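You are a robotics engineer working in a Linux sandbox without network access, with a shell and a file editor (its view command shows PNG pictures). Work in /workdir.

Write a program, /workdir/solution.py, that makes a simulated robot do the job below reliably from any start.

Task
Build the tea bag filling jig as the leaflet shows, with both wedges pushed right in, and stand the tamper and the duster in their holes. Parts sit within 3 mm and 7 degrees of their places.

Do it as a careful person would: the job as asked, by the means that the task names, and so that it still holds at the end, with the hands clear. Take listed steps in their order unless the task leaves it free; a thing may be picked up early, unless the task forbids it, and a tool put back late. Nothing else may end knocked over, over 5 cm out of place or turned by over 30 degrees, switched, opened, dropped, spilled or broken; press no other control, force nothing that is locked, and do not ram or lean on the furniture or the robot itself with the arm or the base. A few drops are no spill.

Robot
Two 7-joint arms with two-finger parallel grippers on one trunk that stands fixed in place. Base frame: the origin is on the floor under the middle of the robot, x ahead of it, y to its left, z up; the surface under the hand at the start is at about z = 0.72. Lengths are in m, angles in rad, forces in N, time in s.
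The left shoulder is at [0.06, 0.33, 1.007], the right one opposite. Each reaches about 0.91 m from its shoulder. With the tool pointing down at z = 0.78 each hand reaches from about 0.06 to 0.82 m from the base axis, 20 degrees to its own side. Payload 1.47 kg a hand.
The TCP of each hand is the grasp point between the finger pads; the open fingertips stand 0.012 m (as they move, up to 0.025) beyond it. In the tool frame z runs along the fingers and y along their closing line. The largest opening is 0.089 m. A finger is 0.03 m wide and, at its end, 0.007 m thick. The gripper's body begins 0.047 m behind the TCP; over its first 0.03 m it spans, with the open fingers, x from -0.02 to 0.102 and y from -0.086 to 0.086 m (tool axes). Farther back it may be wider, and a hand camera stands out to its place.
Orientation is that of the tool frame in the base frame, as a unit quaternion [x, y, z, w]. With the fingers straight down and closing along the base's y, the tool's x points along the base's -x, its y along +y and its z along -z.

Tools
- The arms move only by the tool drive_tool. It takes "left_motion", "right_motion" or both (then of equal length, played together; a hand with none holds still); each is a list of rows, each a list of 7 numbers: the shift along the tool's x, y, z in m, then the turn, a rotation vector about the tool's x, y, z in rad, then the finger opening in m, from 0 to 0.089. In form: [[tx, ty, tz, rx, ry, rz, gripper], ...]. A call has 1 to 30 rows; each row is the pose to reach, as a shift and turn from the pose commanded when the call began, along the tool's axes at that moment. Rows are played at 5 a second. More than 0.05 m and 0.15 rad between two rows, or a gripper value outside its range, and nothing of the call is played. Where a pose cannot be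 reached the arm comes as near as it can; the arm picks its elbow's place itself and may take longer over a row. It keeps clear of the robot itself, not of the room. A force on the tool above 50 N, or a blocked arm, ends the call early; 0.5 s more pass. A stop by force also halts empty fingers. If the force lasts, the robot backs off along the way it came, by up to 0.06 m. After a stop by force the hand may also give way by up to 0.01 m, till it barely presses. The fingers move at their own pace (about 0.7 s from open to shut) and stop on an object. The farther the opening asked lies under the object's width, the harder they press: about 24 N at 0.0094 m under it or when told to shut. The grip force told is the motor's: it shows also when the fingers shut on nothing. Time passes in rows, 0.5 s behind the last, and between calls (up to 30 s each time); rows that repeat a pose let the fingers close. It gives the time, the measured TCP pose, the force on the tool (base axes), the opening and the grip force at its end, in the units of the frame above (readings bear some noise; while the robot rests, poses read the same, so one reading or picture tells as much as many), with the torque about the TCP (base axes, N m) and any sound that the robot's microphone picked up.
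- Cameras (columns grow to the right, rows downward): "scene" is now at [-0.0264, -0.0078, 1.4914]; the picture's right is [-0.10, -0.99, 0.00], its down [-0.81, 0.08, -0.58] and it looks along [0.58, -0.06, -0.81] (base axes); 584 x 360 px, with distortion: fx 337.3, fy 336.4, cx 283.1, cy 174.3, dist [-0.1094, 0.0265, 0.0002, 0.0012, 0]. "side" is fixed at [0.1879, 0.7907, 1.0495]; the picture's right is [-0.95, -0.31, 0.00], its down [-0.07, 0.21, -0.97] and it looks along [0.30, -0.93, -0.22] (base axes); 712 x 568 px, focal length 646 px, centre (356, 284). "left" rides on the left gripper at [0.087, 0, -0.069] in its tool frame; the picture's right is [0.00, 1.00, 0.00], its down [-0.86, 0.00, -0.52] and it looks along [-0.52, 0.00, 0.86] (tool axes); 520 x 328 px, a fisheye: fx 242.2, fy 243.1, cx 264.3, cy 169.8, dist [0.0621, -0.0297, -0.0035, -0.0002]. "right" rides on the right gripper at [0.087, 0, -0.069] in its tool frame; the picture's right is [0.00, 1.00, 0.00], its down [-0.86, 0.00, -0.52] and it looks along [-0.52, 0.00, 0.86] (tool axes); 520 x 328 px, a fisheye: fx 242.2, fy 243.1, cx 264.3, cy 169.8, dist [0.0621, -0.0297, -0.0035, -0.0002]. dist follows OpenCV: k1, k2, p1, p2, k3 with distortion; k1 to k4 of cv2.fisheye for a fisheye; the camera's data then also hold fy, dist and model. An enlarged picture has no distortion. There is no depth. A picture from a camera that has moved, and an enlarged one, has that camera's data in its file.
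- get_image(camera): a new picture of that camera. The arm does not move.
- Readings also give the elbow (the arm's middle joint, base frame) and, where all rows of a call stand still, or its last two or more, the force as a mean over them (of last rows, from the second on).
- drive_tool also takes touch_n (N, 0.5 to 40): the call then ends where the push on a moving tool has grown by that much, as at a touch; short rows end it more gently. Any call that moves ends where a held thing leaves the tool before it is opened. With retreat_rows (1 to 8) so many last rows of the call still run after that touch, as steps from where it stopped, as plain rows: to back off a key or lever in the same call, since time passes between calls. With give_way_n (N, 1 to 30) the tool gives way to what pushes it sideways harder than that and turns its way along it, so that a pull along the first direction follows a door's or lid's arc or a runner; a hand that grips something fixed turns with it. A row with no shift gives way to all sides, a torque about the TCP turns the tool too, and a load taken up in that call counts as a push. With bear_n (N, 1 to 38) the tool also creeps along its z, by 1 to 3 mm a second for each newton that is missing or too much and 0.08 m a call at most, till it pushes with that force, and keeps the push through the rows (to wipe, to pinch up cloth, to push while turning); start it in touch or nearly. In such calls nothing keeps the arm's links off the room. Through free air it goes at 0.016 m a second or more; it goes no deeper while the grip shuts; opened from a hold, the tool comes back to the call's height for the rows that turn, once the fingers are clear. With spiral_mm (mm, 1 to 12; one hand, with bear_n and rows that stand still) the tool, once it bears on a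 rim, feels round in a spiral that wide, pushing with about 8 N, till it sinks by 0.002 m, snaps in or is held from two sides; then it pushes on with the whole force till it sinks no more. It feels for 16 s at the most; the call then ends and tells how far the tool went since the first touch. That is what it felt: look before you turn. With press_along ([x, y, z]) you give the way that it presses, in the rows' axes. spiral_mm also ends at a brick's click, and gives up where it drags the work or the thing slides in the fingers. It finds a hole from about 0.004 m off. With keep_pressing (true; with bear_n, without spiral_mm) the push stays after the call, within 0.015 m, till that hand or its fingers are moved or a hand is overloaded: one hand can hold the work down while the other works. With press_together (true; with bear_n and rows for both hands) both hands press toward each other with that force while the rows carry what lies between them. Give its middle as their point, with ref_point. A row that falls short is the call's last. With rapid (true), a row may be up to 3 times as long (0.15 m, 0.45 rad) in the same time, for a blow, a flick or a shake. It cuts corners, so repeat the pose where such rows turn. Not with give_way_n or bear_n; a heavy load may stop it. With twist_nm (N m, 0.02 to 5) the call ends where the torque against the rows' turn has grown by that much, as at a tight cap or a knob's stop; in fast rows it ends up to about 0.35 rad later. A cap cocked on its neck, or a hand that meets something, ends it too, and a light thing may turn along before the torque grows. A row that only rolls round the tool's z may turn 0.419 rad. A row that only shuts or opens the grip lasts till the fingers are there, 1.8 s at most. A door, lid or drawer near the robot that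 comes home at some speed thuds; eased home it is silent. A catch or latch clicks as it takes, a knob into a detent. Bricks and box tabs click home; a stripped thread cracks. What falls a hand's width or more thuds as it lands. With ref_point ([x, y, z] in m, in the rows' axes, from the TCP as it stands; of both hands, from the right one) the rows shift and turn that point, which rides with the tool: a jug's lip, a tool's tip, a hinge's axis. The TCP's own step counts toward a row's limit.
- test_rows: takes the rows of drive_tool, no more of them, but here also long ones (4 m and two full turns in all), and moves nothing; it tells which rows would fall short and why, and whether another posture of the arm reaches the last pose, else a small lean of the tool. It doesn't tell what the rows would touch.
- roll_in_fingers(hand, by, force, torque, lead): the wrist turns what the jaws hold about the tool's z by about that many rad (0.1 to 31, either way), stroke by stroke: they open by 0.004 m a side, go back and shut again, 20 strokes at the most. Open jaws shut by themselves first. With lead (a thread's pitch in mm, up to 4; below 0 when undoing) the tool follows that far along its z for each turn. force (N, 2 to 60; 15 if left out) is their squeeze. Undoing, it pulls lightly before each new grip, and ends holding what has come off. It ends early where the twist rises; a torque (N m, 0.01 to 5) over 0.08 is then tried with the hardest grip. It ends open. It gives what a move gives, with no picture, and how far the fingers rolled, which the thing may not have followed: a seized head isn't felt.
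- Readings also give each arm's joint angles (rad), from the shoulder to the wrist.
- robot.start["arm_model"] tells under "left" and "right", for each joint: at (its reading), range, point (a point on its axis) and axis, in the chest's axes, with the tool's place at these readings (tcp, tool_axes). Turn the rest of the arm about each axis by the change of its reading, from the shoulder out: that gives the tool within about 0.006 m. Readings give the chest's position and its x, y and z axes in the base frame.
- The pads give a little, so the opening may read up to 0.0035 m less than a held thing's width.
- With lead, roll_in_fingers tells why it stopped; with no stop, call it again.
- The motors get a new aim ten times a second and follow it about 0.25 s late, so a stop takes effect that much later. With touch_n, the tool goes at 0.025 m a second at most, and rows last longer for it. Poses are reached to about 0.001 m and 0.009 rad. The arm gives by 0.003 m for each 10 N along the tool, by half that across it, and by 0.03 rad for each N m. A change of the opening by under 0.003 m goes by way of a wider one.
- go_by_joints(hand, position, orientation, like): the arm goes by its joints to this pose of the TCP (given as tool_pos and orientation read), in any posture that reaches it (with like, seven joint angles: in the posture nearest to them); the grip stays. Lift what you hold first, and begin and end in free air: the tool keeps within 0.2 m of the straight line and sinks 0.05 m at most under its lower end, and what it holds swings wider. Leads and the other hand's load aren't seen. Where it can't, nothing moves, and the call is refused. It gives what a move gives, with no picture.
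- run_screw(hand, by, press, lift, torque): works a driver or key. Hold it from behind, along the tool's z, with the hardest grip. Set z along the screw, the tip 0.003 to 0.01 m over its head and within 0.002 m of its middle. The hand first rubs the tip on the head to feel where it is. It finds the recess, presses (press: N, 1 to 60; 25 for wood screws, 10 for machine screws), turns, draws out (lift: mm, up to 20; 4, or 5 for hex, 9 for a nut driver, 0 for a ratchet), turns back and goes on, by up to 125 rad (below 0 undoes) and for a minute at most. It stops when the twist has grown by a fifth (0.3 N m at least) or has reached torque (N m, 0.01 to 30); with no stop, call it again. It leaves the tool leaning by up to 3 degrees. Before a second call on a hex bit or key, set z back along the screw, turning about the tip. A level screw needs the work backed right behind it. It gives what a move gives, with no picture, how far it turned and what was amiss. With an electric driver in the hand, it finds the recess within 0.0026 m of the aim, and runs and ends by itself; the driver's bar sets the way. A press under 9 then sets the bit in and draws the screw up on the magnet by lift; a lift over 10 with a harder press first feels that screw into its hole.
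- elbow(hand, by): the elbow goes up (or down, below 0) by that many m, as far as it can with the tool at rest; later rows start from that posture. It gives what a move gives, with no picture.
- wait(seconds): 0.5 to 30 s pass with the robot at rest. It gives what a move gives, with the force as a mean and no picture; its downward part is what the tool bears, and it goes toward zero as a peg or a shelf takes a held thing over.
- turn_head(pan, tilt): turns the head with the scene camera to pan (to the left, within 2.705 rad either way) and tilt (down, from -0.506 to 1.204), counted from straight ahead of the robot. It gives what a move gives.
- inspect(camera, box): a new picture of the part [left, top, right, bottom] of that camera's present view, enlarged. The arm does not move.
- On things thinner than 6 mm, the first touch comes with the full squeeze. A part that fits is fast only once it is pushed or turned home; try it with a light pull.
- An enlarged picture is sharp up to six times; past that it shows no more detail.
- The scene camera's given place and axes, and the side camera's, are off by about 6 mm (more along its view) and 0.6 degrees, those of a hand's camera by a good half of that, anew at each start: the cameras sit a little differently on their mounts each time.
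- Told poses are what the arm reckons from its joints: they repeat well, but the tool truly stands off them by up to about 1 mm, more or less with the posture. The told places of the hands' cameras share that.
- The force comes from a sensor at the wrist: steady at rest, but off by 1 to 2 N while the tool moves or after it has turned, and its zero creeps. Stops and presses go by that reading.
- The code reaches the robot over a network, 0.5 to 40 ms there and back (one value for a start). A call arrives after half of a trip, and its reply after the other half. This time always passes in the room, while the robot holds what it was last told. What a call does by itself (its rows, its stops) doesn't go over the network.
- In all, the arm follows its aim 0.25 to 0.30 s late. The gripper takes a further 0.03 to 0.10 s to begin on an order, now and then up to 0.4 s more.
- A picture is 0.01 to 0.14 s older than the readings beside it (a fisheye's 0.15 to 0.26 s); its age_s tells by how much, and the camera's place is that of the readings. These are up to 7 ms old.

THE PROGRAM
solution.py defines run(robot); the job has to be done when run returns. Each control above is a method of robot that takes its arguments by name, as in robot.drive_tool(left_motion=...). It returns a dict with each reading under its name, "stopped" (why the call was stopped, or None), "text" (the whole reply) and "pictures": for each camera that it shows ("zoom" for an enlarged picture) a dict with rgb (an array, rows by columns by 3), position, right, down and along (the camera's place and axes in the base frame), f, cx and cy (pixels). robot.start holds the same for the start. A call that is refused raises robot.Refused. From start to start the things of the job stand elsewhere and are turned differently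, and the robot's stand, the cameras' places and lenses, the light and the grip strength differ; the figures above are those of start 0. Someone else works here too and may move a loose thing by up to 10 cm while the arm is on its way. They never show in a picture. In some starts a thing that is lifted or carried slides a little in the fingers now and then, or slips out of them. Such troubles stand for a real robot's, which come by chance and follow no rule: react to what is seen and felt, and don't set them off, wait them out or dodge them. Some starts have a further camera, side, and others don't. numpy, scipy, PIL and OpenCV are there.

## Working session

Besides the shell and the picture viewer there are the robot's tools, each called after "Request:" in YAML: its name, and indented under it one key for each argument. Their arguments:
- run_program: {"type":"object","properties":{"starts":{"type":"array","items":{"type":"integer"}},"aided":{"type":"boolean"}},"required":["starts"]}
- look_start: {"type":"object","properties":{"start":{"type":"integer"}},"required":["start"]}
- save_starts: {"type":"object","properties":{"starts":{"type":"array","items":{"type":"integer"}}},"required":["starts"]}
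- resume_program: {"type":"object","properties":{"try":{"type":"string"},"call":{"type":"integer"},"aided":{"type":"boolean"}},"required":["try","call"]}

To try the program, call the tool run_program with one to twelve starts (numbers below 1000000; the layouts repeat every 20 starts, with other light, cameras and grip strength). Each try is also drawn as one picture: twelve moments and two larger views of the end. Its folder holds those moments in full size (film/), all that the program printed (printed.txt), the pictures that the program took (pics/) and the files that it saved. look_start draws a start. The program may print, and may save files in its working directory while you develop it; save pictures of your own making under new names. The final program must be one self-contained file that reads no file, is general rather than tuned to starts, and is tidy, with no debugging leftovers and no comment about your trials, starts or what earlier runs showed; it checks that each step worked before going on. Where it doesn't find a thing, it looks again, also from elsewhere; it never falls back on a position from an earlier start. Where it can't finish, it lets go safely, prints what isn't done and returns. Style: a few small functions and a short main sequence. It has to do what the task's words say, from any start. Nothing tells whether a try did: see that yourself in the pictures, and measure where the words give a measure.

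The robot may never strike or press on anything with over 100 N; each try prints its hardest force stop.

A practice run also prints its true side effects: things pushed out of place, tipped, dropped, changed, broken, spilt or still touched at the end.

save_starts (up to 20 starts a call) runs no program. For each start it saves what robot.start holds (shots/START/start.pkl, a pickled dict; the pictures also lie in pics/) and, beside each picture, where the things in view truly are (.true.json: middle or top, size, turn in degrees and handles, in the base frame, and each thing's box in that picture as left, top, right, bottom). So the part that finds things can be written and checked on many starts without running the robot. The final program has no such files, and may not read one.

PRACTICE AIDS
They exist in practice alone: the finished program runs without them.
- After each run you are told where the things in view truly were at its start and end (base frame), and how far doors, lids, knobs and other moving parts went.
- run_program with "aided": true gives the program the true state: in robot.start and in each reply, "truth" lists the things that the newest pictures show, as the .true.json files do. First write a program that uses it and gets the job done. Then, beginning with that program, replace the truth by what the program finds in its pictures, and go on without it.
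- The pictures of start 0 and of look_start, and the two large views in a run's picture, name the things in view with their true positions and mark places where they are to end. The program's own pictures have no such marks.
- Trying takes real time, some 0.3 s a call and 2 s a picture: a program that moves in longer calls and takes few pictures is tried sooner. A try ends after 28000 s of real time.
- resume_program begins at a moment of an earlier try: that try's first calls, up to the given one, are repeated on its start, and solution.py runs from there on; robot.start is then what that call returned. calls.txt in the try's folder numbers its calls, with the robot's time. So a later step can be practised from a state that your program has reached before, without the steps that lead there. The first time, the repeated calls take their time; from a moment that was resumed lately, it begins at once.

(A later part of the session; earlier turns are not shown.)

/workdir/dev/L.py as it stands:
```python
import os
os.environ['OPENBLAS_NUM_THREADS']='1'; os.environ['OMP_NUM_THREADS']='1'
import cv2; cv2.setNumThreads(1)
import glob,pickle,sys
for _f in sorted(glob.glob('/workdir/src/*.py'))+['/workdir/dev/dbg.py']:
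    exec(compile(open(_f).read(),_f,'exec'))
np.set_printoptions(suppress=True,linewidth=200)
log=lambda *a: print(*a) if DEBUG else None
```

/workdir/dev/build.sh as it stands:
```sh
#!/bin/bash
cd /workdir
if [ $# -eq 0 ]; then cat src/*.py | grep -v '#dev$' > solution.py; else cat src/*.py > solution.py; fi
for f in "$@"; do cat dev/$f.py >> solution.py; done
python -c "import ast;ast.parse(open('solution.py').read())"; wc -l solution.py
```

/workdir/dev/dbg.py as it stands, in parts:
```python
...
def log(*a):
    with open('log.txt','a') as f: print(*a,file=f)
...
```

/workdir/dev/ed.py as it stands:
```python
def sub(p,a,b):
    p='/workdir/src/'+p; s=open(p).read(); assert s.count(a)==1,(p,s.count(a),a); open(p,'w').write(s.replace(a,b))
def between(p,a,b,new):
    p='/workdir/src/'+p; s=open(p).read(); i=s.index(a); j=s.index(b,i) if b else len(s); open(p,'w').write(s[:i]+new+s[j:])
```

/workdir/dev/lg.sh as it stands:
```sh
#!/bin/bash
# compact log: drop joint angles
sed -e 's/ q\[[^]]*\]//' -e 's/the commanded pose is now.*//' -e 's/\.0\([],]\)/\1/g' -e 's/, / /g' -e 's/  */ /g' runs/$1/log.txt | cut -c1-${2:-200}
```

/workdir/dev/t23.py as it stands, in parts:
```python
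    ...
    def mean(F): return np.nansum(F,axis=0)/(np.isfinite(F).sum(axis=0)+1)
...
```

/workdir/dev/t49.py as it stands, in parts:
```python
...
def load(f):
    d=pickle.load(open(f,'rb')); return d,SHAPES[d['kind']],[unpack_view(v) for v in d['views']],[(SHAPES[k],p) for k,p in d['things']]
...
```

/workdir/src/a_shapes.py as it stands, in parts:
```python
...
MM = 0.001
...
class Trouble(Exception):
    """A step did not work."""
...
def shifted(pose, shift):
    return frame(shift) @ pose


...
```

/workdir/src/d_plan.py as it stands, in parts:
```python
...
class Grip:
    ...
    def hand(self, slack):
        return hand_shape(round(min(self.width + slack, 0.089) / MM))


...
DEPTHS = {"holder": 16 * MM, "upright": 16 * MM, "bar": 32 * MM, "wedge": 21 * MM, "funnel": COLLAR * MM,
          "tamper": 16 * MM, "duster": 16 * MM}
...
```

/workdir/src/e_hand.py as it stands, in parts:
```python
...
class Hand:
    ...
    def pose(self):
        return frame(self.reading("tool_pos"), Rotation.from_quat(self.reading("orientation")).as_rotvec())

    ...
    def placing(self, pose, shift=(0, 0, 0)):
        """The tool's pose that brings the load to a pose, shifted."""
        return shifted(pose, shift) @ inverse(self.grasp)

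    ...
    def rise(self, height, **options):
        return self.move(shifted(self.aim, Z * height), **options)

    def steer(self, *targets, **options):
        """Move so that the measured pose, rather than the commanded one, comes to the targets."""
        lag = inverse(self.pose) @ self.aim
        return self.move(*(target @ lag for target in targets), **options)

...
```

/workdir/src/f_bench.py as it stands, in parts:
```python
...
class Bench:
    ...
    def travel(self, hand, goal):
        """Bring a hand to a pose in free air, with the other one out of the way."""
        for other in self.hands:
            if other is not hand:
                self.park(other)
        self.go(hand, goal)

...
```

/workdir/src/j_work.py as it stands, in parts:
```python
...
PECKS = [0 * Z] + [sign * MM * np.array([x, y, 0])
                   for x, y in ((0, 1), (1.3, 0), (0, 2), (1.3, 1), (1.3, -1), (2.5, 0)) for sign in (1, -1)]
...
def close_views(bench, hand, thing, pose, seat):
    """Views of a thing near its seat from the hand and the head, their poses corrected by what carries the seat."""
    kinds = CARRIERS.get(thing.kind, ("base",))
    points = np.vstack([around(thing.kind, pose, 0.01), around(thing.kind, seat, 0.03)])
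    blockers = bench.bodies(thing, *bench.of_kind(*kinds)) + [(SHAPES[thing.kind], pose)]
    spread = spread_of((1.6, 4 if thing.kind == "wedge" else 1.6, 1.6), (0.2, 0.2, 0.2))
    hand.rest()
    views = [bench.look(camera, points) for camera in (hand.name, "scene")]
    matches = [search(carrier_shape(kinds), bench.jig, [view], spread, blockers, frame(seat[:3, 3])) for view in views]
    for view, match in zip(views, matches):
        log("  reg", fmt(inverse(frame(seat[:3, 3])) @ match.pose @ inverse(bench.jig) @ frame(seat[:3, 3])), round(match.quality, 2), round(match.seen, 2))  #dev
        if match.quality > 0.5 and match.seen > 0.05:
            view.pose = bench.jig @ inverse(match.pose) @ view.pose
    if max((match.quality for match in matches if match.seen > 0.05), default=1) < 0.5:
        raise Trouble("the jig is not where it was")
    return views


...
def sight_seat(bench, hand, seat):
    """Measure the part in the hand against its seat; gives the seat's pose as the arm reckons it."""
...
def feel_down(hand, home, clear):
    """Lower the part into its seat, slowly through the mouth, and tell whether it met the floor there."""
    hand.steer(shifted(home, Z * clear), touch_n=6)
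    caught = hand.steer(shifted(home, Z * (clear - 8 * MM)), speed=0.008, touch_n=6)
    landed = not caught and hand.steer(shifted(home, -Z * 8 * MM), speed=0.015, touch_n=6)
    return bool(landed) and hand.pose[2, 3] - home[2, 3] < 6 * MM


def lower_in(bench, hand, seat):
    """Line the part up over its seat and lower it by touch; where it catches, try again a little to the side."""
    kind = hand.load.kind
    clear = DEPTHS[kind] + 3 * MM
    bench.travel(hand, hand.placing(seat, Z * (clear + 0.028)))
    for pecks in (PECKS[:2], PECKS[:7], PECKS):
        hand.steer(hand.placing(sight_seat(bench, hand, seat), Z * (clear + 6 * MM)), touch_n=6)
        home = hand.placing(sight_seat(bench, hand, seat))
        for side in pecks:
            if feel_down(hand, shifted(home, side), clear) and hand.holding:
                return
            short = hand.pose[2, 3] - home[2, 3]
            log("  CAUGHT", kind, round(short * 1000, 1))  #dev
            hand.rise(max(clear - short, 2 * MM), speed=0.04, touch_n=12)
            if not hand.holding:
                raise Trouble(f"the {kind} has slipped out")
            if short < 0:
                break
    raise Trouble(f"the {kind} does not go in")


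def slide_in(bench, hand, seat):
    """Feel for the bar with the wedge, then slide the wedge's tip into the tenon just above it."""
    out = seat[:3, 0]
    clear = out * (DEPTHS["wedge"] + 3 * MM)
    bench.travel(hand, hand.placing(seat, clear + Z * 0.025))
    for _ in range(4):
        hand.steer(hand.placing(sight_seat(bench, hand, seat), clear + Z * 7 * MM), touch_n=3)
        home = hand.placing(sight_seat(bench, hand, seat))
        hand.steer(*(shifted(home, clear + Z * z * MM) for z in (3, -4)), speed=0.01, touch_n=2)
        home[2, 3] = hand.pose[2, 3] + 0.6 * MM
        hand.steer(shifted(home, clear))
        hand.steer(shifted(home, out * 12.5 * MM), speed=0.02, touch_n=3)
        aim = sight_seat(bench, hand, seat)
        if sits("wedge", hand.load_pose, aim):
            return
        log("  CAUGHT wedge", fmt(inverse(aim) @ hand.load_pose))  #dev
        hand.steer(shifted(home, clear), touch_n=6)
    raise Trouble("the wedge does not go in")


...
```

```bash
cd /workdir; cat > dev/t51.py <<'E'
import re,glob,numpy as np,collections
rows=[]
for f in sorted(glob.glob('/workdir/runs/02[1-9]_*/log.txt')+glob.glob('/workdir/runs/019_*/log.txt')):
    L=open(f).read().split('\n'); kind=None; regs=[]; last=None; first=True
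    for i,l in enumerate(L):
        if l.startswith('PLAN'): kind=l.split()[2]; regs=[]
        if l.strip().startswith('reg'):
            n=[float(x) for x in re.findall(r'-?\d+\.?\d*(?:e[-+]\d+)?',l)]; regs.append(n)
        if l.strip().startswith('held'):
            n=[float(x) for x in re.findall(r'-?\d+\.?\d*(?:e[-+]\d+)?',l)]; hq=n[-2]
        if l.strip().startswith('vs seat') and kind!='wedge':
            n=[float(x) for x in re.findall(r'-?\d+\.?\d*(?:e[-+]\d+)?',l)]
            nxt=[x for x in L[i+1:i+6]]
            if len(nxt)>2 and 'drive' in nxt[0] and 'drive' in nxt[1]:
                caught=any('CAUGHT' in x for x in nxt[:4])
                rows.append((kind,f.split('/')[-2],regs[-2],regs[-1],hq,caught))
for k in ['holder','upright','bar','funnel','tamper','duster']:
    R=[r for r in rows if r[0]==k]
    print(k,len(R),'caught',sum(r[5] for r in R))
    for lo,hi in ((-1,0.05),(0.05,0.1),(0.1,0.15),(0.15,0.25),(0.25,1)):
        S=[r for r in R if lo<r[2][7]<=hi]
        if S: print('   seen',lo,hi,len(S),'caught',sum(r[5] for r in S),'shift rms',np.round(np.sqrt(np.mean([np.square(r[2][:3]) for r in S],0)),1),'hq',np.round(np.mean([r[4] for r in S]),2))
for r in rows:
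    if r[0]=='bar': print(r[1],r[2][:3],r[2][6:],r[4],r[5])
E
python dev/t51.py
```

```text
holder 129 caught 1
   seen 0.15 0.25 15 caught 0 shift rms [1.1 1.  0.8] hq 0.81
   seen 0.25 1 114 caught 1 shift rms [0.7 1.  0.6] hq 0.77
upright 69 caught 10
   seen 0.1 0.15 1 caught 0 shift rms [0.3 0.7 0.4] hq 0.93
   seen 0.15 0.25 19 caught 1 shift rms [1.5 1.1 0.5] hq 0.93
   seen 0.25 1 49 caught 9 shift rms [0.6 0.7 0.6] hq 0.91
bar 36 caught 5
   seen -1 0.05 7 caught 1 shift rms [0.3 0.  0.1] hq 0.89
   seen 0.05 0.1 29 caught 4 shift rms [1.2 0.1 0.4] hq 0.9
funnel 121 caught 1
   seen 0.05 0.1 4 caught 0 shift rms [1.  1.2 0.9] hq 0.89
   seen 0.1 0.15 28 caught 1 shift rms [1.1 1.1 1.1] hq 0.92
   seen 0.15 0.25 76 caught 0 shift rms [1.  0.9 0.9] hq 0.9
   seen 0.25 1 13 caught 0 shift rms [1.1 1.4 1.2] hq 0.89
tamper 48 caught 17
   seen -1 0.05 18 caught 7 shift rms [0. 0. 0.] hq 0.77
   seen 0.15 0.25 1 caught 0 shift rms [2.2 0.2 0.3] hq 0.85
   seen 0.25 1 29 caught 10 shift rms [1.9 0.9 0.7] hq 0.81
duster 31 caught 3
   seen -1 0.05 14 caught 3 shift rms [0.5 0.  0.2] hq 0.81
   seen 0.05 0.1 1 caught 0 shift rms [0.4 1.6 0.8] hq 0.58
   seen 0.25 1 16 caught 0 shift rms [0.7 0.8 0.6] hq 0.81
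019_start1 [-0.5, 0.0, 0.2] [1.0, 0.08] 0.96 False
019_start24 [-0.7, -0.0, 0.3] [1.0, 0.08] 0.83 False
019_start28 [-2.6, 0.0, 1.0] [1.0, 0.08] 0.86 False
019_start36 [0.5, 0.0, -0.2] [1.0, 0.08] 0.99 False
019_start47 [0.3, 0.0, -0.1] [1.0, 0.08] 0.96 False
019_start49 [-0.0, 0.0, 0.0] [1.0, 0.08] 0.93 False
019_start54 [-3.9, 0.0, 1.3] [0.57, 0.08] 0.85 True
019_start54 [0.0, -0.0, 0.0] [0.0, 0.0] 0.91 True
019_start57 [0.0, 0.0, -0.0] [1.0, 0.08] 0.97 True
019_start57 [0.1, 0.0, -0.0] [1.0, 0.08] 0.99 False
021_start20 [0.1, -0.0, -0.0] [1.0, 0.08] 0.8 False
021_start25 [-0.2, 0.0, 0.1] [1.0, 0.08] 0.98 False
021_start30 [-0.0, 0.0, 0.0] [0.0, 0.0] 0.82 False
021_start31 [1.0, 0.0, -0.3] [1.0, 0.08] 0.85 False
021_start32 [0.1, -0.0, -0.0] [0.97, 0.05] 0.93 False
021_start33 [0.0, 0.0, 0.0] [0.0, 0.0] 0.95 False
021_start35 [0.9, -0.0, -0.3] [0.97, 0.09] 0.94 False
021_start38 [-0.2, -0.0, 0.1] [0.98, 0.08] 0.93 False
024_start62 [0.2, -0.1, -0.1] [0.93, 0.09] 0.96 False
024_start69 [-0.2, 0.0, 0.1] [1.0, 0.08] 0.9 False
024_start70 [0.8, -0.2, -0.4] [0.94, 0.08] 0.99 False
024_start71 [-0.8, -0.0, 0.3] [1.0, 0.01] 0.84 False
024_start72 [-0.0, -0.0, 0.0] [1.0, 0.08] 0.87 False
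024_start74 [0.1, 0.0, -0.0] [1.0, 0.08] 0.98 False
024_start75 [-0.2, -0.1, 0.1] [1.0, 0.08] 0.99 False
024_start76 [-0.1, -0.0, 0.0] [1.0, 0.08] 0.96 False
025_start80 [-0.5, 0.0, 0.2] [1.0, 0.08] 0.93 False
025_start81 [-1.9, -0.0, 0.7] [0.94, 0.09] 0.87 False
025_start82 [-0.3, 0.2, 0.4] [0.94, 0.08] 0.98 False
025_start83 [-2.6, -0.0, 1.0] [1.0, 0.08] 0.64 True
025_start83 [-2.0, -0.0, 0.8] [1.0, 0.08] 0.69 True
025_start83 [0.0, 0.0, 0.0] [0.0, 0.0] 0.8 False
025_start86 [-0.0, -0.0, 0.0] [0.0, 0.0] 0.97 False
025_start89 [0.7, 0.0, -0.2] [1.0, 0.08] 0.78 False
025_start91 [-0.3, -0.0, 0.1] [1.0, 0.08] 0.94 False
025_start94 [0.1, -0.4, 0.1] [0.91, 0.09] 0.82 False
```

```bash
cd /workdir; for d in runs/019_* runs/02[1-5]_*; do [ -f $d/log.txt ] && echo $(basename $d) $(grep "CAUGHT \(tamper\|duster\|upright\|holder\|funnel\)" $d/log.txt | awk '{print substr($2,1,1) $3}' | tr '\n' ' '); done | grep " "
```

```text
019_start1 d10.7
019_start24 t14.5
019_start28 t13.1 t13.1
019_start54 t17.0 t16.9
021_start25 u12.4 t10.8 t10.6 d15.9 d15.7 d16.4
021_start30 t12.7 t12.4
021_start31 u13.5
021_start35 t14.9 t15.0 t16.8 t16.6 t16.8 t16.3 t16.9 t16.6 t16.5 t15.6 t14.8 t14.2 t15.5 t15.5 t15.8 t15.7 t15.4 t15.2 t15.2 t14.6 t14.4 t14.1 t13.7 t13.7 t13.5 t13.2 t13.2 t14.8 t14.7 t15.0 t15.0 t14.7 t14.7 t14.4 t13.4 t13.0 t11.7
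022_start31 f41.7 f41.8
023_start35 t15.6 t15.7 t15.7 t15.7 t15.4 t15.4 t15.6 t15.7 t15.4 t15.6 t15.4 t15.4 t15.1 t15.3 t15.3 t15.2 t14.9 t15.4 t14.9 t15.2 t14.6 t15.0 t15.9 t15.8 t13.8 t13.8 t13.6 t13.6 t13.2 t13.1 t12.5 t15.5 t15.5 t15.4 t15.4 t15.5 t15.3 t15.5 t15.5 t15.6 t15.1 t15.5 t15.3 t15.7
024_start69 u12.8 u11.6 u10.4 u12.0 u12.5 u12.5 u13.9 u13.7 u13.9 u14.1 u13.8 u14.0 u14.0 u14.0 u14.1 u13.8 u13.6 u13.7 u13.8
025_start89 h14.7 h15.3 u11.9 u12.5
025_start94 u16.9 u16.7 u17.2 u16.8 u17.0 u18.4
```

```bash
cd /workdir; cp -r src src_old7; cat > /tmp/e.py <<'E'
exec(open('/workdir/dev/ed.py').read())
sub('j_work.py','''        if match.quality > 0.5 and match.seen > 0.05:''','''        if match.quality > 0.5 and match.seen > 0.1:''')
sub('j_work.py','''for match in matches if match.seen > 0.05), default=1)''','''for match in matches if match.seen > 0.1), default=1)''')
between('j_work.py','def lower_in(','def slide_in(','''def lower_in(bench, hand, seat):
    """Line the part up over its seat and lower it by touch.

    Where it catches at the mouth it is tried a little to the side; after a deeper catch it is lined up afresh.
    """
    kind = hand.load.kind
    clear = short = DEPTHS[kind] + 3 * MM
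    bench.travel(hand, hand.placing(seat, Z * (clear + 0.028)))
    for side in PECKS[:2] + PECKS[:7] + PECKS:
        if not side.any() or short < clear - 10 * MM:
            hand.steer(hand.placing(sight_seat(bench, hand, seat), Z * (clear + 6 * MM)), touch_n=6)
            home = hand.placing(sight_seat(bench, hand, seat))
        if feel_down(hand, shifted(home, side), clear) and hand.holding:
            return
        short = hand.pose[2, 3] - home[2, 3]
        log("  CAUGHT", kind, round(short * 1000, 1))  #dev
        hand.rise(max(clear - short, 2 * MM), speed=0.04, touch_n=12)
        if not hand.holding:
            raise Trouble(f"the {kind} has slipped out")
    raise Trouble(f"the {kind} does not go in")


''')
E
cat dev/ed.py; python /tmp/e.py; diff -r src src_old7; dev/build.sh dbg
```

```text
def sub(p,a,b):
    p='/workdir/src/'+p; s=open(p).read(); assert s.count(a)==1,(p,s.count(a),a); open(p,'w').write(s.replace(a,b))
def between(p,a,b,new):
    p='/workdir/src/'+p; s=open(p).read(); i=s.index(a); j=s.index(b,i) if b else len(s); open(p,'w').write(s[:i]+new+s[j:])
diff -r src/j_work.py src_old7/j_work.py
75c75
<         if match.quality > 0.5 and match.seen > 0.1:
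---
>         if match.quality > 0.5 and match.seen > 0.05:
77c77
<     if max((match.quality for match in matches if match.seen > 0.1), default=1) < 0.5:
---
>     if max((match.quality for match in matches if match.seen > 0.05), default=1) < 0.5:
119,122c119
<     """Line the part up over its seat and lower it by touch.
< 
<     Where it catches at the mouth it is tried a little to the side; after a deeper catch it is lined up afresh.
<     """
---
>     """Line the part up over its seat and lower it by touch; where it catches, try again a little to the side."""
124c121
<     clear = short = DEPTHS[kind] + 3 * MM
---
>     clear = DEPTHS[kind] + 3 * MM
126,136c123,135
<     for side in PECKS[:2] + PECKS[:7] + PECKS:
<         if not side.any() or short < clear - 10 * MM:
<             hand.steer(hand.placing(sight_seat(bench, hand, seat), Z * (clear + 6 * MM)), touch_n=6)
<             home = hand.placing(sight_seat(bench, hand, seat))
<         if feel_down(hand, shifted(home, side), clear) and hand.holding:
<             return
<         short = hand.pose[2, 3] - home[2, 3]
<         log("  CAUGHT", kind, round(short * 1000, 1))  #dev
<         hand.rise(max(clear - short, 2 * MM), speed=0.04, touch_n=12)
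<         if not hand.holding:
<             raise Trouble(f"the {kind} has slipped out")
---
>     for pecks in (PECKS[:2], PECKS[:7], PECKS):
>         hand.steer(hand.placing(sight_seat(bench, hand, seat), Z * (clear + 6 * MM)), touch_n=6)
>         home = hand.placing(sight_seat(bench, hand, seat))
>         for side in pecks:
>             if feel_down(hand, shifted(home, side), clear) and hand.holding:
>                 return
>             short = hand.pose[2, 3] - home[2, 3]
>             log("  CAUGHT", kind, round(short * 1000, 1))  #dev
>             hand.rise(max(clear - short, 2 * MM), speed=0.04, touch_n=12)
>             if not hand.holding:
>                 raise Trouble(f"the {kind} has slipped out")
>             if short < 0:
>                 break
2061 solution.py
```

Request:
run_program:
  starts: [84,85,87,88,90,92,93,95]

```text
start 84: the program ran to its end; ended at 794 s after 492 calls; force stops 0; side effects: none; picture: runs/026_start84/film.png
truly, at the start (base frame, m): jig base middle [0.54, -0.165, 0.732], turned -90.0 degrees; bag holder middle [0.364, -0.487, 0.757], turned -31.0 degrees; bag holder middle [0.4, -0.404, 0.757], turned 148.0 degrees; bag holder middle [0.334, -0.394, 0.757], turned -82.0 degrees; bag holder middle [0.365, -0.568, 0.757], turned 101.0 degrees; upright middle [0.484, -0.52, 0.783], turned -2.0 degrees; upright middle [0.486, -0.582, 0.783], turned -179.0 degrees; funnel bar middle [0.376, -0.169, 0.726], turned -98.0 degrees; locking wedge middle [0.401, 0.167, 0.729], turned -160.0 degrees; locking wedge middle [0.352, 0.229, 0.729], turned -120.0 degrees; leaf funnel middle [0.487, 0.186, 0.761], turned -88.0 degrees; leaf funnel middle [0.561, 0.226, 0.757], turned -135.0 degrees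; leaf funnel middle [0.411, 0.077, 0.757], turned 147.0 degrees; leaf funnel middle [0.507, 0.046, 0.757], turned -163.0 degrees; leaf tamper middle [0.557, -0.489, 0.771], turned -94.0 degrees; leaf duster middle [0.554, -0.544, 0.772], turned -94.0 degrees
truly, at the end (base frame, m): jig base middle [0.54, -0.165, 0.732], turned -90.0 degrees; bag holder middle [0.56, -0.133, 0.765], turned 90.0 degrees; bag holder middle [0.561, -0.258, 0.765], turned 90.0 degrees; bag holder middle [0.56, -0.071, 0.765], turned -90.0 degrees; bag holder middle [0.561, -0.195, 0.765], turned 90.0 degrees; upright middle [0.56, -0.305, 0.791], turned 90.0 degrees; upright middle [0.56, -0.025, 0.791], turned -90.0 degrees; funnel bar middle [0.56, -0.165, 0.83], turned -90.0 degrees; locking wedge middle [0.56, -0.019, 0.845], turned 90.0 degrees; locking wedge middle [0.561, -0.311, 0.845], turned -90.0 degrees; leaf funnel middle [0.56, -0.072, 0.83], turned -104.0 degrees; leaf funnel middle [0.559, -0.134, 0.83], turned -165.0 degrees; leaf funnel middle [0.56, -0.196, 0.83], turned 120.0 degrees; leaf funnel middle [0.56, -0.258, 0.83], turned -176.0 degrees; leaf tamper middle [0.506, -0.115, 0.775], turned -46.0 degrees; leaf duster middle [0.506, -0.215, 0.776], turned -44.0 degrees
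The jig is built.

start 85: the program ran to its end; ended at 1144 s after 697 calls; force stops 0; side effects: none; picture: runs/026_start85/film.png
truly, at the start (base frame, m): jig base middle [0.64, -0.115, 0.732], turned -90.0 degrees; bag holder middle [0.448, -0.252, 0.757], turned -16.0 degrees; bag holder middle [0.441, -0.343, 0.757], turned -88.0 degrees; bag holder middle [0.53, -0.5, 0.757], turned -173.0 degrees; bag holder middle [0.515, -0.388, 0.757], turned 170.0 degrees; upright middle [0.458, -0.097, 0.783], turned -135.0 degrees; upright middle [0.448, -0.187, 0.783], turned -53.0 degrees; funnel bar middle [0.537, -0.138, 0.726], turned -90.0 degrees; locking wedge middle [0.453, 0.111, 0.729], turned 32.0 degrees; locking wedge middle [0.449, 0.166, 0.729], turned -62.0 degrees; leaf funnel middle [0.459, 0.281, 0.757], turned -43.0 degrees; leaf funnel middle [0.556, 0.276, 0.757], turned -66.0 degrees; leaf funnel middle [0.563, 0.163, 0.761], turned -93.0 degrees; leaf funnel middle [0.662, 0.127, 0.757], turned -152.0 degrees; leaf tamper middle [0.636, -0.435, 0.771], turned -107.0 degrees; leaf duster middle [0.62, -0.488, 0.772], turned -107.0 degrees
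truly, at the end (base frame, m): jig base middle [0.64, -0.115, 0.732], turned -90.0 degrees; bag holder middle [0.661, -0.022, 0.765], turned -90.0 degrees; bag holder middle [0.66, -0.208, 0.765], turned -90.0 degrees; bag holder middle [0.66, -0.146, 0.765], turned -90.0 degrees; bag holder middle [0.66, -0.084, 0.765], turned -89.0 degrees; upright middle [0.66, 0.025, 0.791], turned -90.0 degrees; upright middle [0.66, -0.255, 0.791], turned -90.0 degrees; funnel bar middle [0.66, -0.115, 0.83], turned -90.0 degrees; locking wedge middle [0.661, 0.031, 0.845], turned 90.0 degrees; locking wedge middle [0.66, -0.261, 0.845], turned -90.0 degrees; leaf funnel middle [0.661, -0.022, 0.83], turned -73.0 degrees; leaf funnel middle [0.661, -0.083, 0.83], turned -67.0 degrees; leaf funnel middle [0.66, -0.208, 0.83], turned -77.0 degrees; leaf funnel middle [0.661, -0.145, 0.83], turned -151.0 degrees; leaf tamper middle [0.605, -0.065, 0.775], turned -60.0 degrees; leaf duster middle [0.606, -0.166, 0.776], turned -75.0 degrees
Setback: the right hand was stopped on its way (stopped (right hand): the held thing left the tool; the commanded pose is now the measured one).
The jig is built.

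start 87: the program ran to its end; ended at 839 s after 509 calls; force stops 0; side effects: none; picture: runs/026_start87/film.png
truly, at the start (base frame, m): jig base middle [0.59, -0.015, 0.732], turned -90.0 degrees; bag holder middle [0.413, -0.084, 0.757], turned -134.0 degrees; bag holder middle [0.437, -0.387, 0.757], turned -133.0 degrees; bag holder middle [0.486, -0.266, 0.757], turned -83.0 degrees; bag holder middle [0.395, -0.233, 0.757], turned -10.0 degrees; upright middle [0.549, -0.252, 0.783], turned -14.0 degrees; upright middle [0.619, -0.271, 0.787], turned -88.0 degrees; funnel bar middle [0.488, -0.037, 0.726], turned -90.0 degrees; locking wedge middle [0.407, 0.225, 0.729], turned -139.0 degrees; locking wedge middle [0.371, 0.285, 0.729], turned -133.0 degrees; leaf funnel middle [0.448, 0.322, 0.757], turned 17.0 degrees; leaf funnel middle [0.609, 0.313, 0.761], turned -91.0 degrees; leaf funnel middle [0.557, 0.201, 0.757], turned -102.0 degrees; leaf funnel middle [0.489, 0.405, 0.757], turned 153.0 degrees; leaf tamper middle [0.621, -0.326, 0.771], turned -88.0 degrees; leaf duster middle [0.623, -0.381, 0.772], turned -88.0 degrees
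truly, at the end (base frame, m): jig base middle [0.59, -0.015, 0.732], turned -90.0 degrees; bag holder middle [0.611, -0.045, 0.765], turned -90.0 degrees; bag holder middle [0.61, -0.108, 0.765], turned -90.0 degrees; bag holder middle [0.61, 0.078, 0.765], turned -90.0 degrees; bag holder middle [0.61, 0.016, 0.765], turned 89.0 degrees; upright middle [0.61, 0.125, 0.791], turned 90.0 degrees; upright middle [0.61, -0.155, 0.791], turned -91.0 degrees; funnel bar middle [0.611, -0.016, 0.83], turned -90.0 degrees; locking wedge middle [0.611, -0.161, 0.845], turned -91.0 degrees; locking wedge middle [0.611, 0.13, 0.845], turned 90.0 degrees; leaf funnel middle [0.612, 0.015, 0.83], turned -14.0 degrees; leaf funnel middle [0.611, -0.109, 0.83], turned -134.0 degrees; leaf funnel middle [0.611, 0.077, 0.83], turned -134.0 degrees; leaf funnel middle [0.61, -0.046, 0.83], turned 107.0 degrees; leaf tamper middle [0.555, 0.035, 0.775], turned -44.0 degrees; leaf duster middle [0.556, -0.065, 0.776], turned -59.0 degrees
The jig is built.

start 88: the program ran to its end; ended at 920 s after 575 calls; force stops 0; side effects: none; picture: runs/026_start88/film.png
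truly, at the start (base frame, m): jig base middle [0.59, -0.115, 0.732], turned -90.0 degrees; bag holder middle [0.393, -0.483, 0.757], turned 76.0 degrees; bag holder middle [0.475, -0.351, 0.757], turned -97.0 degrees; bag holder middle [0.547, -0.359, 0.757], turned 153.0 degrees; bag holder middle [0.474, -0.503, 0.757], turned 10.0 degrees; upright middle [0.548, -0.531, 0.783], turned -89.0 degrees; upright middle [0.41, -0.267, 0.783], turned 129.0 degrees; funnel bar middle [0.482, -0.091, 0.726], turned -89.0 degrees; locking wedge middle [0.382, 0.078, 0.729], turned -22.0 degrees; locking wedge middle [0.407, 0.179, 0.729], turned 63.0 degrees; leaf funnel middle [0.517, 0.275, 0.757], turned -21.0 degrees; leaf funnel middle [0.488, 0.185, 0.757], turned 8.0 degrees; leaf funnel middle [0.39, -0.015, 0.757], turned -40.0 degrees; leaf funnel middle [0.596, 0.097, 0.757], turned 69.0 degrees; leaf tamper middle [0.632, -0.445, 0.771], turned -90.0 degrees; leaf duster middle [0.632, -0.5, 0.772], turned -90.0 degrees
truly, at the end (base frame, m): jig base middle [0.59, -0.115, 0.732], turned -90.0 degrees; bag holder middle [0.61, -0.146, 0.765], turned 90.0 degrees; bag holder middle [0.61, -0.022, 0.765], turned -89.0 degrees; bag holder middle [0.61, -0.084, 0.765], turned -90.0 degrees; bag holder middle [0.61, -0.208, 0.765], turned 90.0 degrees; upright middle [0.61, 0.025, 0.791], turned -90.0 degrees; upright middle [0.61, -0.255, 0.791], turned 90.0 degrees; funnel bar middle [0.61, -0.115, 0.83], turned -90.0 degrees; locking wedge middle [0.611, -0.26, 0.845], turned -90.0 degrees; locking wedge middle [0.611, 0.032, 0.845], turned 90.0 degrees; leaf funnel middle [0.61, -0.022, 0.83], turned -51.0 degrees; leaf funnel middle [0.611, -0.084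, 0.83], turned -7.0 degrees; leaf funnel middle [0.61, -0.207, 0.83], turned -68.0 degrees; leaf funnel middle [0.61, -0.145, 0.83], turned 84.0 degrees; leaf tamper middle [0.556, -0.065, 0.775], turned -44.0 degrees; leaf duster middle [0.555, -0.165, 0.776], turned -60.0 degrees
Setback: the wedge is not right in.
The jig is built.

start 90: the program ran to its end; ended at 824 s after 512 calls; force stops 0; side effects: none; picture: runs/026_start90/film.png
truly, at the start (base frame, m): jig base middle [0.64, -0.015, 0.732], turned -90.0 degrees; bag holder middle [0.538, -0.335, 0.757], turned 60.0 degrees; bag holder middle [0.442, -0.128, 0.757], turned -61.0 degrees; bag holder middle [0.454, -0.397, 0.757], turned -72.0 degrees; bag holder middle [0.526, -0.418, 0.757], turned 21.0 degrees; upright middle [0.518, -0.221, 0.783], turned 80.0 degrees; upright middle [0.572, -0.238, 0.783], turned 3.0 degrees; funnel bar middle [0.529, 0.008, 0.726], turned -93.0 degrees; locking wedge middle [0.495, 0.316, 0.729], turned -49.0 degrees; locking wedge middle [0.498, 0.392, 0.729], turned -39.0 degrees; leaf funnel middle [0.579, 0.379, 0.757], turned 123.0 degrees; leaf funnel middle [0.675, 0.389, 0.757], turned 23.0 degrees; leaf funnel middle [0.553, 0.25, 0.757], turned 95.0 degrees; leaf funnel middle [0.419, 0.338, 0.757], turned -151.0 degrees; leaf tamper middle [0.66, -0.352, 0.771], turned -96.0 degrees; leaf duster middle [0.655, -0.407, 0.772], turned -96.0 degrees
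truly, at the end (base frame, m): jig base middle [0.64, -0.015, 0.732], turned -90.0 degrees; bag holder middle [0.66, -0.108, 0.765], turned 90.0 degrees; bag holder middle [0.66, -0.046, 0.765], turned -90.0 degrees; bag holder middle [0.66, 0.016, 0.765], turned -91.0 degrees; bag holder middle [0.66, 0.078, 0.765], turned 90.0 degrees; upright middle [0.66, -0.155, 0.791], turned 90.0 degrees; upright middle [0.66, 0.125, 0.791], turned 90.0 degrees; funnel bar middle [0.66, -0.015, 0.83], turned -90.0 degrees; locking wedge middle [0.661, 0.131, 0.845], turned 90.0 degrees; locking wedge middle [0.661, -0.162, 0.845], turned -89.0 degrees; leaf funnel middle [0.66, -0.046, 0.83], turned 79.0 degrees; leaf funnel middle [0.661, -0.109, 0.83], turned -12.0 degrees; leaf funnel middle [0.66, 0.016, 0.83], turned 79.0 degrees; leaf funnel middle [0.66, 0.078, 0.83], turned -179.0 degrees; leaf tamper middle [0.605, 0.035, 0.775], turned -49.0 degrees; leaf duster middle [0.606, -0.065, 0.776], turned -60.0 degrees
The jig is built.

start 92: the program ran to its end; ended at 2232 s after 1057 calls; force stops 0; side effects: none; picture: runs/026_start92/film.png
truly, at the start (base frame, m): jig base middle [0.59, -0.065, 0.732], turned -90.0 degrees; bag holder middle [0.482, -0.46, 0.757], turned 41.0 degrees; bag holder middle [0.382, -0.113, 0.757], turned 56.0 degrees; bag holder middle [0.386, -0.258, 0.757], turned -174.0 degrees; bag holder middle [0.469, -0.316, 0.757], turned -38.0 degrees; upright middle [0.534, -0.338, 0.783], turned -139.0 degrees; upright middle [0.387, -0.197, 0.783], turned -48.0 degrees; funnel bar middle [0.462, -0.084, 0.726], turned -91.0 degrees; locking wedge middle [0.394, 0.09, 0.729], turned -32.0 degrees; locking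 wedge middle [0.431, 0.256, 0.729], turned -9.0 degrees; leaf funnel middle [0.425, 0.346, 0.757], turned 96.0 degrees; leaf funnel middle [0.525, 0.351, 0.757], turned 94.0 degrees; leaf funnel middle [0.423, 0.183, 0.757], turned 114.0 degrees; leaf funnel middle [0.607, 0.193, 0.761], turned -90.0 degrees; leaf tamper middle [0.632, -0.395, 0.771], turned -90.0 degrees; leaf duster middle [0.632, -0.45, 0.772], turned -90.0 degrees
truly, at the end (base frame, m): jig base middle [0.59, -0.065, 0.732], turned -90.0 degrees; bag holder middle [0.61, -0.157, 0.765], turned 90.0 degrees; bag holder middle [0.61, -0.096, 0.765], turned 91.0 degrees; bag holder middle [0.611, 0.029, 0.765], turned -90.0 degrees; bag holder middle [0.61, -0.034, 0.765], turned -90.0 degrees; upright middle [0.671, -0.19, 0.795], turned 90.0 degrees; upright middle [0.61, -0.205, 0.791], turned -90.0 degrees; funnel bar middle [0.462, -0.084, 0.726], turned -91.0 degrees; locking wedge middle [0.394, 0.09, 0.729], turned -32.0 degrees; locking wedge middle [0.431, 0.256, 0.729], turned -9.0 degrees; leaf funnel middle [0.425, 0.346, 0.757], turned 96.0 degrees; leaf funnel middle [0.532, -0.416, 0.757], turned -178.0 degrees; leaf funnel middle [0.423, 0.183, 0.757], turned 114.0 degrees; leaf funnel middle [0.549, -0.286, 0.757], turned 120.0 degrees; leaf tamper middle [0.501, -0.334, 0.768], turned -91.0 degrees; leaf duster middle [0.43, -0.364, 0.769], turned -90.0 degrees
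Setback: the right hand was stopped on its way (stopped (right hand): the held thing left the tool; the commanded pose is now the measured one).
Setback: no loose upright is to be seen.
Setback: the upright is not where it was.
Setback: no loose upright is to be seen.
Setback: the upright is not where it was.
Setback: no loose upright is to be seen.
Setback: no loose upright is to be seen.
Not done: upright to be set in, bar to be set in, wedge to be set in, wedge to be set in, funnel to be set in, funnel to be set in, funnel to be set in, funnel to be set in, tamper to be set in, duster to be set in.

start 93: the program ran to its end; ended at 805 s after 505 calls; force stops 0; side effects: none; picture: runs/026_start93/film.png
truly, at the start (base frame, m): jig base middle [0.54, -0.115, 0.732], turned -90.0 degrees; bag holder middle [0.413, -0.454, 0.757], turned -139.0 degrees; bag holder middle [0.336, -0.177, 0.757], turned -161.0 degrees; bag holder middle [0.495, -0.392, 0.757], turned 27.0 degrees; bag holder middle [0.483, -0.476, 0.757], turned 103.0 degrees; upright middle [0.49, -0.306, 0.783], turned -84.0 degrees; upright middle [0.333, -0.414, 0.783], turned -172.0 degrees; funnel bar middle [0.422, -0.164, 0.726], turned -90.0 degrees; locking wedge middle [0.385, 0.149, 0.729], turned 160.0 degrees; locking wedge middle [0.355, 0.196, 0.729], turned -161.0 degrees; leaf funnel middle [0.498, 0.203, 0.761], turned -95.0 degrees; leaf funnel middle [0.389, 0.263, 0.757], turned 67.0 degrees; leaf funnel middle [0.491, 0.119, 0.761], turned -95.0 degrees; leaf funnel middle [0.511, 0.302, 0.757], turned -15.0 degrees; leaf tamper middle [0.576, -0.46, 0.771], turned -88.0 degrees; leaf duster middle [0.579, -0.515, 0.772], turned -88.0 degrees
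truly, at the end (base frame, m): jig base middle [0.54, -0.115, 0.732], turned -90.0 degrees; bag holder middle [0.56, -0.208, 0.765], turned -90.0 degrees; bag holder middle [0.56, -0.083, 0.765], turned -90.0 degrees; bag holder middle [0.56, -0.022, 0.765], turned 90.0 degrees; bag holder middle [0.56, -0.146, 0.765], turned 90.0 degrees; upright middle [0.56, -0.255, 0.791], turned -90.0 degrees; upright middle [0.56, 0.025, 0.791], turned -90.0 degrees; funnel bar middle [0.561, -0.115, 0.83], turned -90.0 degrees; locking wedge middle [0.56, 0.031, 0.845], turned 90.0 degrees; locking wedge middle [0.561, -0.261, 0.845], turned -90.0 degrees; leaf funnel middle [0.561, -0.022, 0.83], turned -128.0 degrees; leaf funnel middle [0.561, -0.085, 0.83], turned 36.0 degrees; leaf funnel middle [0.561, -0.208, 0.83], turned -118.0 degrees; leaf funnel middle [0.561, -0.147, 0.83], turned -60.0 degrees; leaf tamper middle [0.505, -0.065, 0.775], turned -29.0 degrees; leaf duster middle [0.506, -0.166, 0.776], turned -44.0 degrees
The jig is built.

start 95: the program ran to its end; ended at 850 s after 542 calls; force stops 0; side effects: none; picture: runs/026_start95/film.png
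truly, at the start (base frame, m): jig base middle [0.59, -0.015, 0.732], turned -90.0 degrees; bag holder middle [0.436, -0.226, 0.757], turned 92.0 degrees; bag holder middle [0.482, -0.379, 0.757], turned -82.0 degrees; bag holder middle [0.505, -0.284, 0.757], turned 54.0 degrees; bag holder middle [0.415, -0.396, 0.757], turned 53.0 degrees; upright middle [0.392, -0.162, 0.783], turned -162.0 degrees; upright middle [0.538, -0.391, 0.783], turned 31.0 degrees; funnel bar middle [0.472, 0.026, 0.726], turned -91.0 degrees; locking wedge middle [0.423, 0.24, 0.729], turned 142.0 degrees; locking wedge middle [0.452, 0.301, 0.729], turned 97.0 degrees; leaf funnel middle [0.618, 0.375, 0.757], turned -98.0 degrees; leaf funnel middle [0.437, 0.404, 0.757], turned 81.0 degrees; leaf funnel middle [0.534, 0.245, 0.761], turned -87.0 degrees; leaf funnel middle [0.606, 0.197, 0.757], turned 126.0 degrees; leaf tamper middle [0.632, -0.345, 0.771], turned -90.0 degrees; leaf duster middle [0.632, -0.4, 0.772], turned -90.0 degrees
truly, at the end (base frame, m): jig base middle [0.59, -0.015, 0.732], turned -90.0 degrees; bag holder middle [0.61, 0.016, 0.765], turned 90.0 degrees; bag holder middle [0.61, 0.079, 0.765], turned -90.0 degrees; bag holder middle [0.61, -0.108, 0.765], turned 90.0 degrees; bag holder middle [0.611, -0.046, 0.765], turned 90.0 degrees; upright middle [0.61, 0.125, 0.791], turned -90.0 degrees; upright middle [0.61, -0.155, 0.791], turned 90.0 degrees; funnel bar middle [0.611, -0.015, 0.83], turned -90.0 degrees; locking wedge middle [0.611, -0.161, 0.845], turned -90.0 degrees; locking wedge middle [0.611, 0.131, 0.845], turned 90.0 degrees; leaf funnel middle [0.61, -0.108, 0.83], turned -144.0 degrees; leaf funnel middle [0.61, -0.045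, 0.83], turned 33.0 degrees; leaf funnel middle [0.61, 0.017, 0.83], turned -104.0 degrees; leaf funnel middle [0.61, 0.078, 0.83], turned 126.0 degrees; leaf tamper middle [0.555, 0.035, 0.775], turned -45.0 degrees; leaf duster middle [0.556, -0.065, 0.776], turned -61.0 degrees
The jig is built.
```

View /workdir/runs/026_start92/film.png

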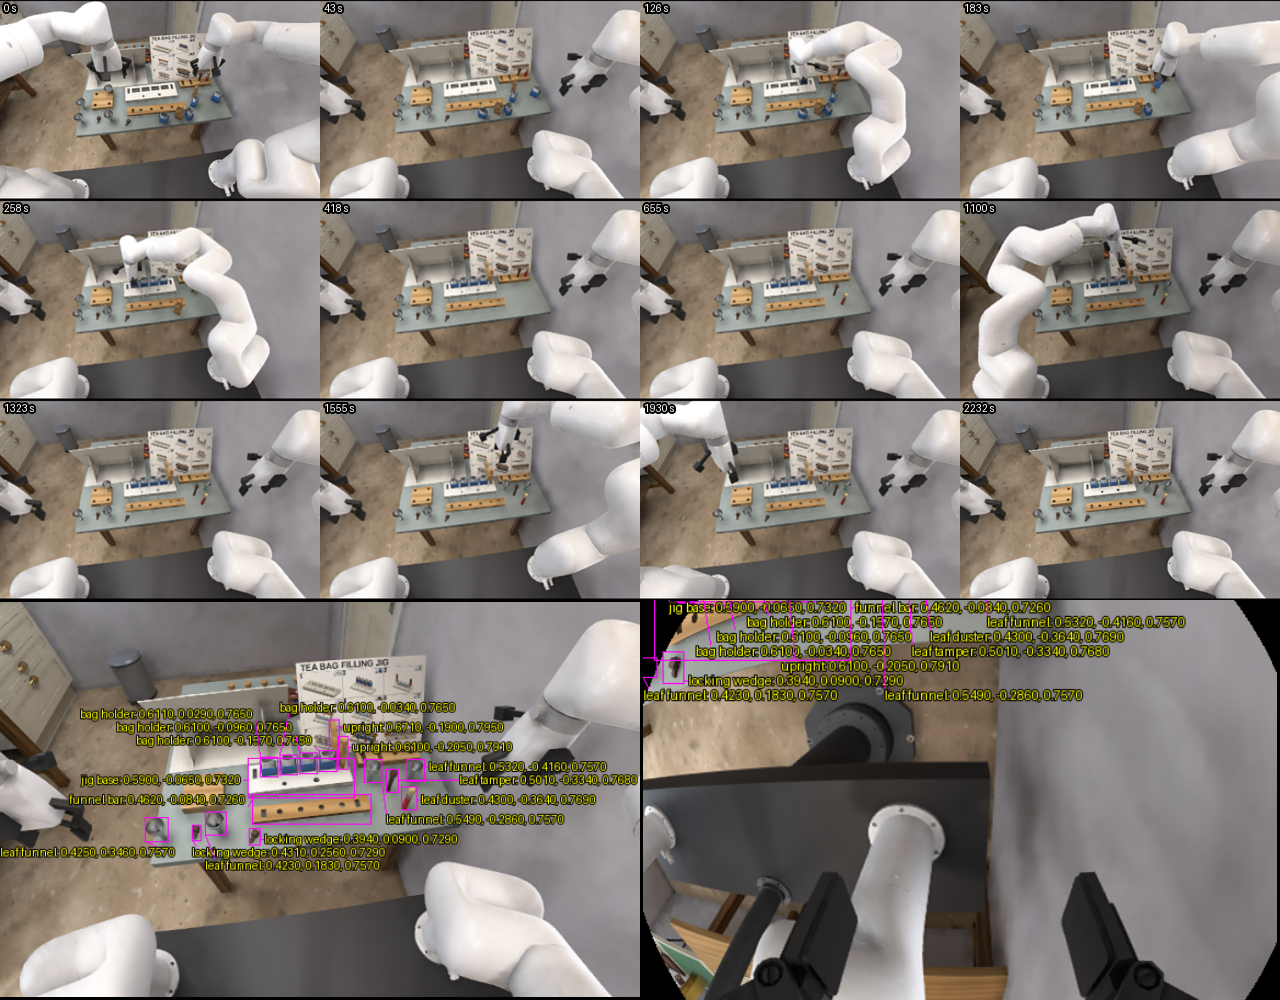

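```bash
cd /workdir; ls runs/026_start92/*.pkl | xargs -n1 basename | grep -v "^k" | tr '\n' ' '; dev/lg.sh 026_start92 190 | awk '/PLAN upright/{p++} p>1' | grep -v "^ #\|stock\|  reg\| reg\|held\|vs seat" | head -70
```

```text
s045_holder.pkl s069_holder.pkl s093_holder.pkl s117_holder.pkl s130_holder.pkl s154_upright.pkl s182_upright.pkl s271_upright.pkl s284_upright.pkl s297_upright.pkl s410_upright.pkl s515_upright.pkl s532_upright.pkl s645_upright.pkl s715_upright.pkl s731_upright.pkl s844_upright.pkl s950_upright.pkl v045.pkl v1021.pkl v1056.pkl v235.pkl v271.pkl v340.pkl v375.pkl v410.pkl v445.pkl v480.pkl v515.pkl v575.pkl v610.pkl v645.pkl v680.pkl v715.pkl v774.pkl v809.pkl v844.pkl v879.pkl v914.pkl v950.pkl v985.pkl PLAN upright upright right 0.23 [-5.630e+01 -2.727e+02 2.000e-01] [-3.000e-02 7.000e-02 4.111e+01] [ 20. 140. 8.] [ 0. 0. 90.]
pick upright right moved [-1.1 -0.5 0. ] [ 0.31 -0.21 -0.11] 0.98 0.93
 base 0.81 [ 0.2 0.2 -0.1] [-0.02 -0.03 -0.03]
 find upright []
 find upright []
 find upright [0.57]
 find upright [0.56]
 find upright [0.25]
 strange [-154. 28. 12.] 0 0.22
 find upright []
 strange [-234. -60. 12.] 0 0.17
 find upright []
 strange [-226. -196. 12.] 0 0.15
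 find upright []
 strange [-218. -140. 12.] 0 0.11
 find upright []
 strange [-186. -36. 12.] 0 0.11
 find upright []
 strange [-18. 20. 36.] 0 0.11
 find upright []
 strange [-114. -420. 12.] 0 0.1
 find upright []
 strange [-18. -36. 36.] 0 0.1
 find upright []
 strange [ -18. -100. 36.] 0 0.1
 find upright []
 strange [-18. 76. 36.] 0 0.09
 find upright []
 strange [-154. 436. 12.] 0 0.08
 find upright []
 strange [ -42. -284. 12.] 0 0.07
 find upright [0.49 0.45]
 base 0.86 [-0.3 -0.1 0.3] [-0.02 -0.01 -0.08]
 find upright []
 find upright [0.59]
 find upright [0.63]
 find upright [0.07]
 strange [-154. 28. 12.] 0 0.22
 find upright [0.78 0.67]
 strange [-234. -61. 12.] 0 0.18
 find upright []
 strange [ 55. -388. 35.] 0 0.16
 find upright [1.47]
 adopt upright 1.47 6 [ 80.2 -404. 22.5] [ 108.1 54.48 -132.34]
PLAN upright duster right 0.64 [ 43.2 -385.7 3.8] [ -0.1 0.1 -59.95] [-1.593e+02 -3.004e+02 -3.000e-01] [ 1.000e-02 6.000e-02 -6.032e+01]
pick duster right moved [ 0.4 -3. 0.5] [0.01 0.21 0.11] 0.84 0.76
PLAN upright tamper right 0.71 [ 42.9 -330.2 3.4] [-1.400e-01 -2.000e-02 -7.383e+01] [ -89.4 -270.3 -0.4] [ 1.000e-02 6.000e-02 -7.532e+01]
pick tamper right moved [ 1.3 -2.5 1. ] [0.06 0.12 0.2 ] 0.9 0.71
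DRAG upright right [ 582.8 -493. 789.5] [152.36 -30.31 -6.72] [-7.00000000e-02 8.57252759e-18 0.00000000e+00]
 base 0.8 [-0. 0. 0.1] [ 0. -0.02 0.13]
 find upright []
 find upright [0.61]
 find upright [0.43]
 find upright [0.36]
 find upright [0.24]
 strange [ 46. -332. 35.] 0 0.31
 find upright [0.65 0.6]
 strange [ 54. -396. 35.] 0 0.29
 find upright [0.63 0.37]
 strange [-234. -60. 12.] 0 0.17
 find upright []
 strange [-114. -276. 12.] 0 0.16
 find upright []
 strange [-226. -204. 12.] 0 0.14
 find upright []
 strange [ -58. -276. 12.] 0 0.14
 find upright []
 strange [-114. -420. 12.] 0 0.12
 find upright []
 strange [-218. -140. 12.] 0 0.12
```

```bash
cd /workdir; dev/lg.sh 026_start92 190 | awk '/PLAN upright/{p++} p>1' | head -14; cat dev/sv.py; python dev/sv.py s92 runs/026_start92/v235.pkl 0.671 -0.19 0.79 110
```

```text
PLAN upright upright right 0.23 [-5.630e+01 -2.727e+02 2.000e-01] [-3.000e-02 7.000e-02 4.111e+01] [ 20. 140. 8.] [ 0. 0. 90.]
 #183 308s r drive [0 0 0 0 0 0 30] -> [612.4 -203.5 923.7] F[-0.1 0.2 0] g30.4 
 #184 312s r go_by -> [536.6 -337.5 904.7] F[-2.6 0 0.2] g30.4 
pick upright right moved [-1.1 -0.5 0. ] [ 0.31 -0.21 -0.11] 0.98 0.93
 #187 316s r drive [-0.7 -1.9 70.3 -3.1 3.5 0.2 30] {'touch_n': 5} -> [535.2 -339.4 833.9] F[0.2 0 -0.1] g30.4 
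 #188 318s r drive [0 0 0 0 0 0 2] -> [535.1 -339.4 834] F[0.5 -0.1 -0.1] g14.1 
 #189 320s r drive [0.5 0.3 -160 -0 -0 0 2] -> [534.6 -339 993.6] F[0 0 -0.5] g14.1 
 #190 321s r go_by -> [640.8 -89.1 996.1] F[1.3 0.7 3.5] g2.3 stopped (right hand): the held thing left the tool; 
SETBACK the right hand was stopped on its way (stopped (right hand): the held thing left the tool; 
 #191 324s r drive [0 0 0 0 0 0 24] -> [637.6 -83.2 993.3] F[-1.4 -0.3 0.1] g23.6 
 #192 326s r drive [0.2 1.1 -80 -0 -0 0 24] -> [638 -87.3 1066.6] F[-1.3 0 -0.5] g23.6 
 #193 329s r go_by -> [260 -423.8 1059.8] F[2.9 0.3 -0.4] g23.6 
 #194 330s r drive [0 0 0 0 0 0 89] -> [260.2 -423.7 1059.9] F[2.7 0.1 -0.3] g88.5 
 #198 334s l go_by -> [400.5 125.6 1048.6] F[0.3 0.1 -0.1] g88.9 
exec(open('/workdir/dev/L.py').read())
# usage: sv.py out vNNN.pkl x y z(world m) [radius mm]  -> crops of all views round a point
d=pickle.load(open(sys.argv[2],'rb')); p=np.array(list(map(float,sys.argv[3:6]))); r=float(sys.argv[6])/1000 if len(sys.argv)>6 else 0.09
ims=[]
for v in map(unpack_view,d['views']):
    c=v.project(p); R=int(r*v.scale(p))
    if not v.inside(c[None])[0]: continue
    im=cv2.copyMakeBorder(v.rgb.astype(np.uint8)[:,:,::-1],R,R,R,R,cv2.BORDER_CONSTANT); c=c.astype(int)
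    ims.append(im[c[1]:c[1]+2*R,c[0]:c[0]+2*R])
sheet(ims,min(4,len(ims)),(340,340),'v/'+sys.argv[1]+'.png'); print(len(ims))
10
```

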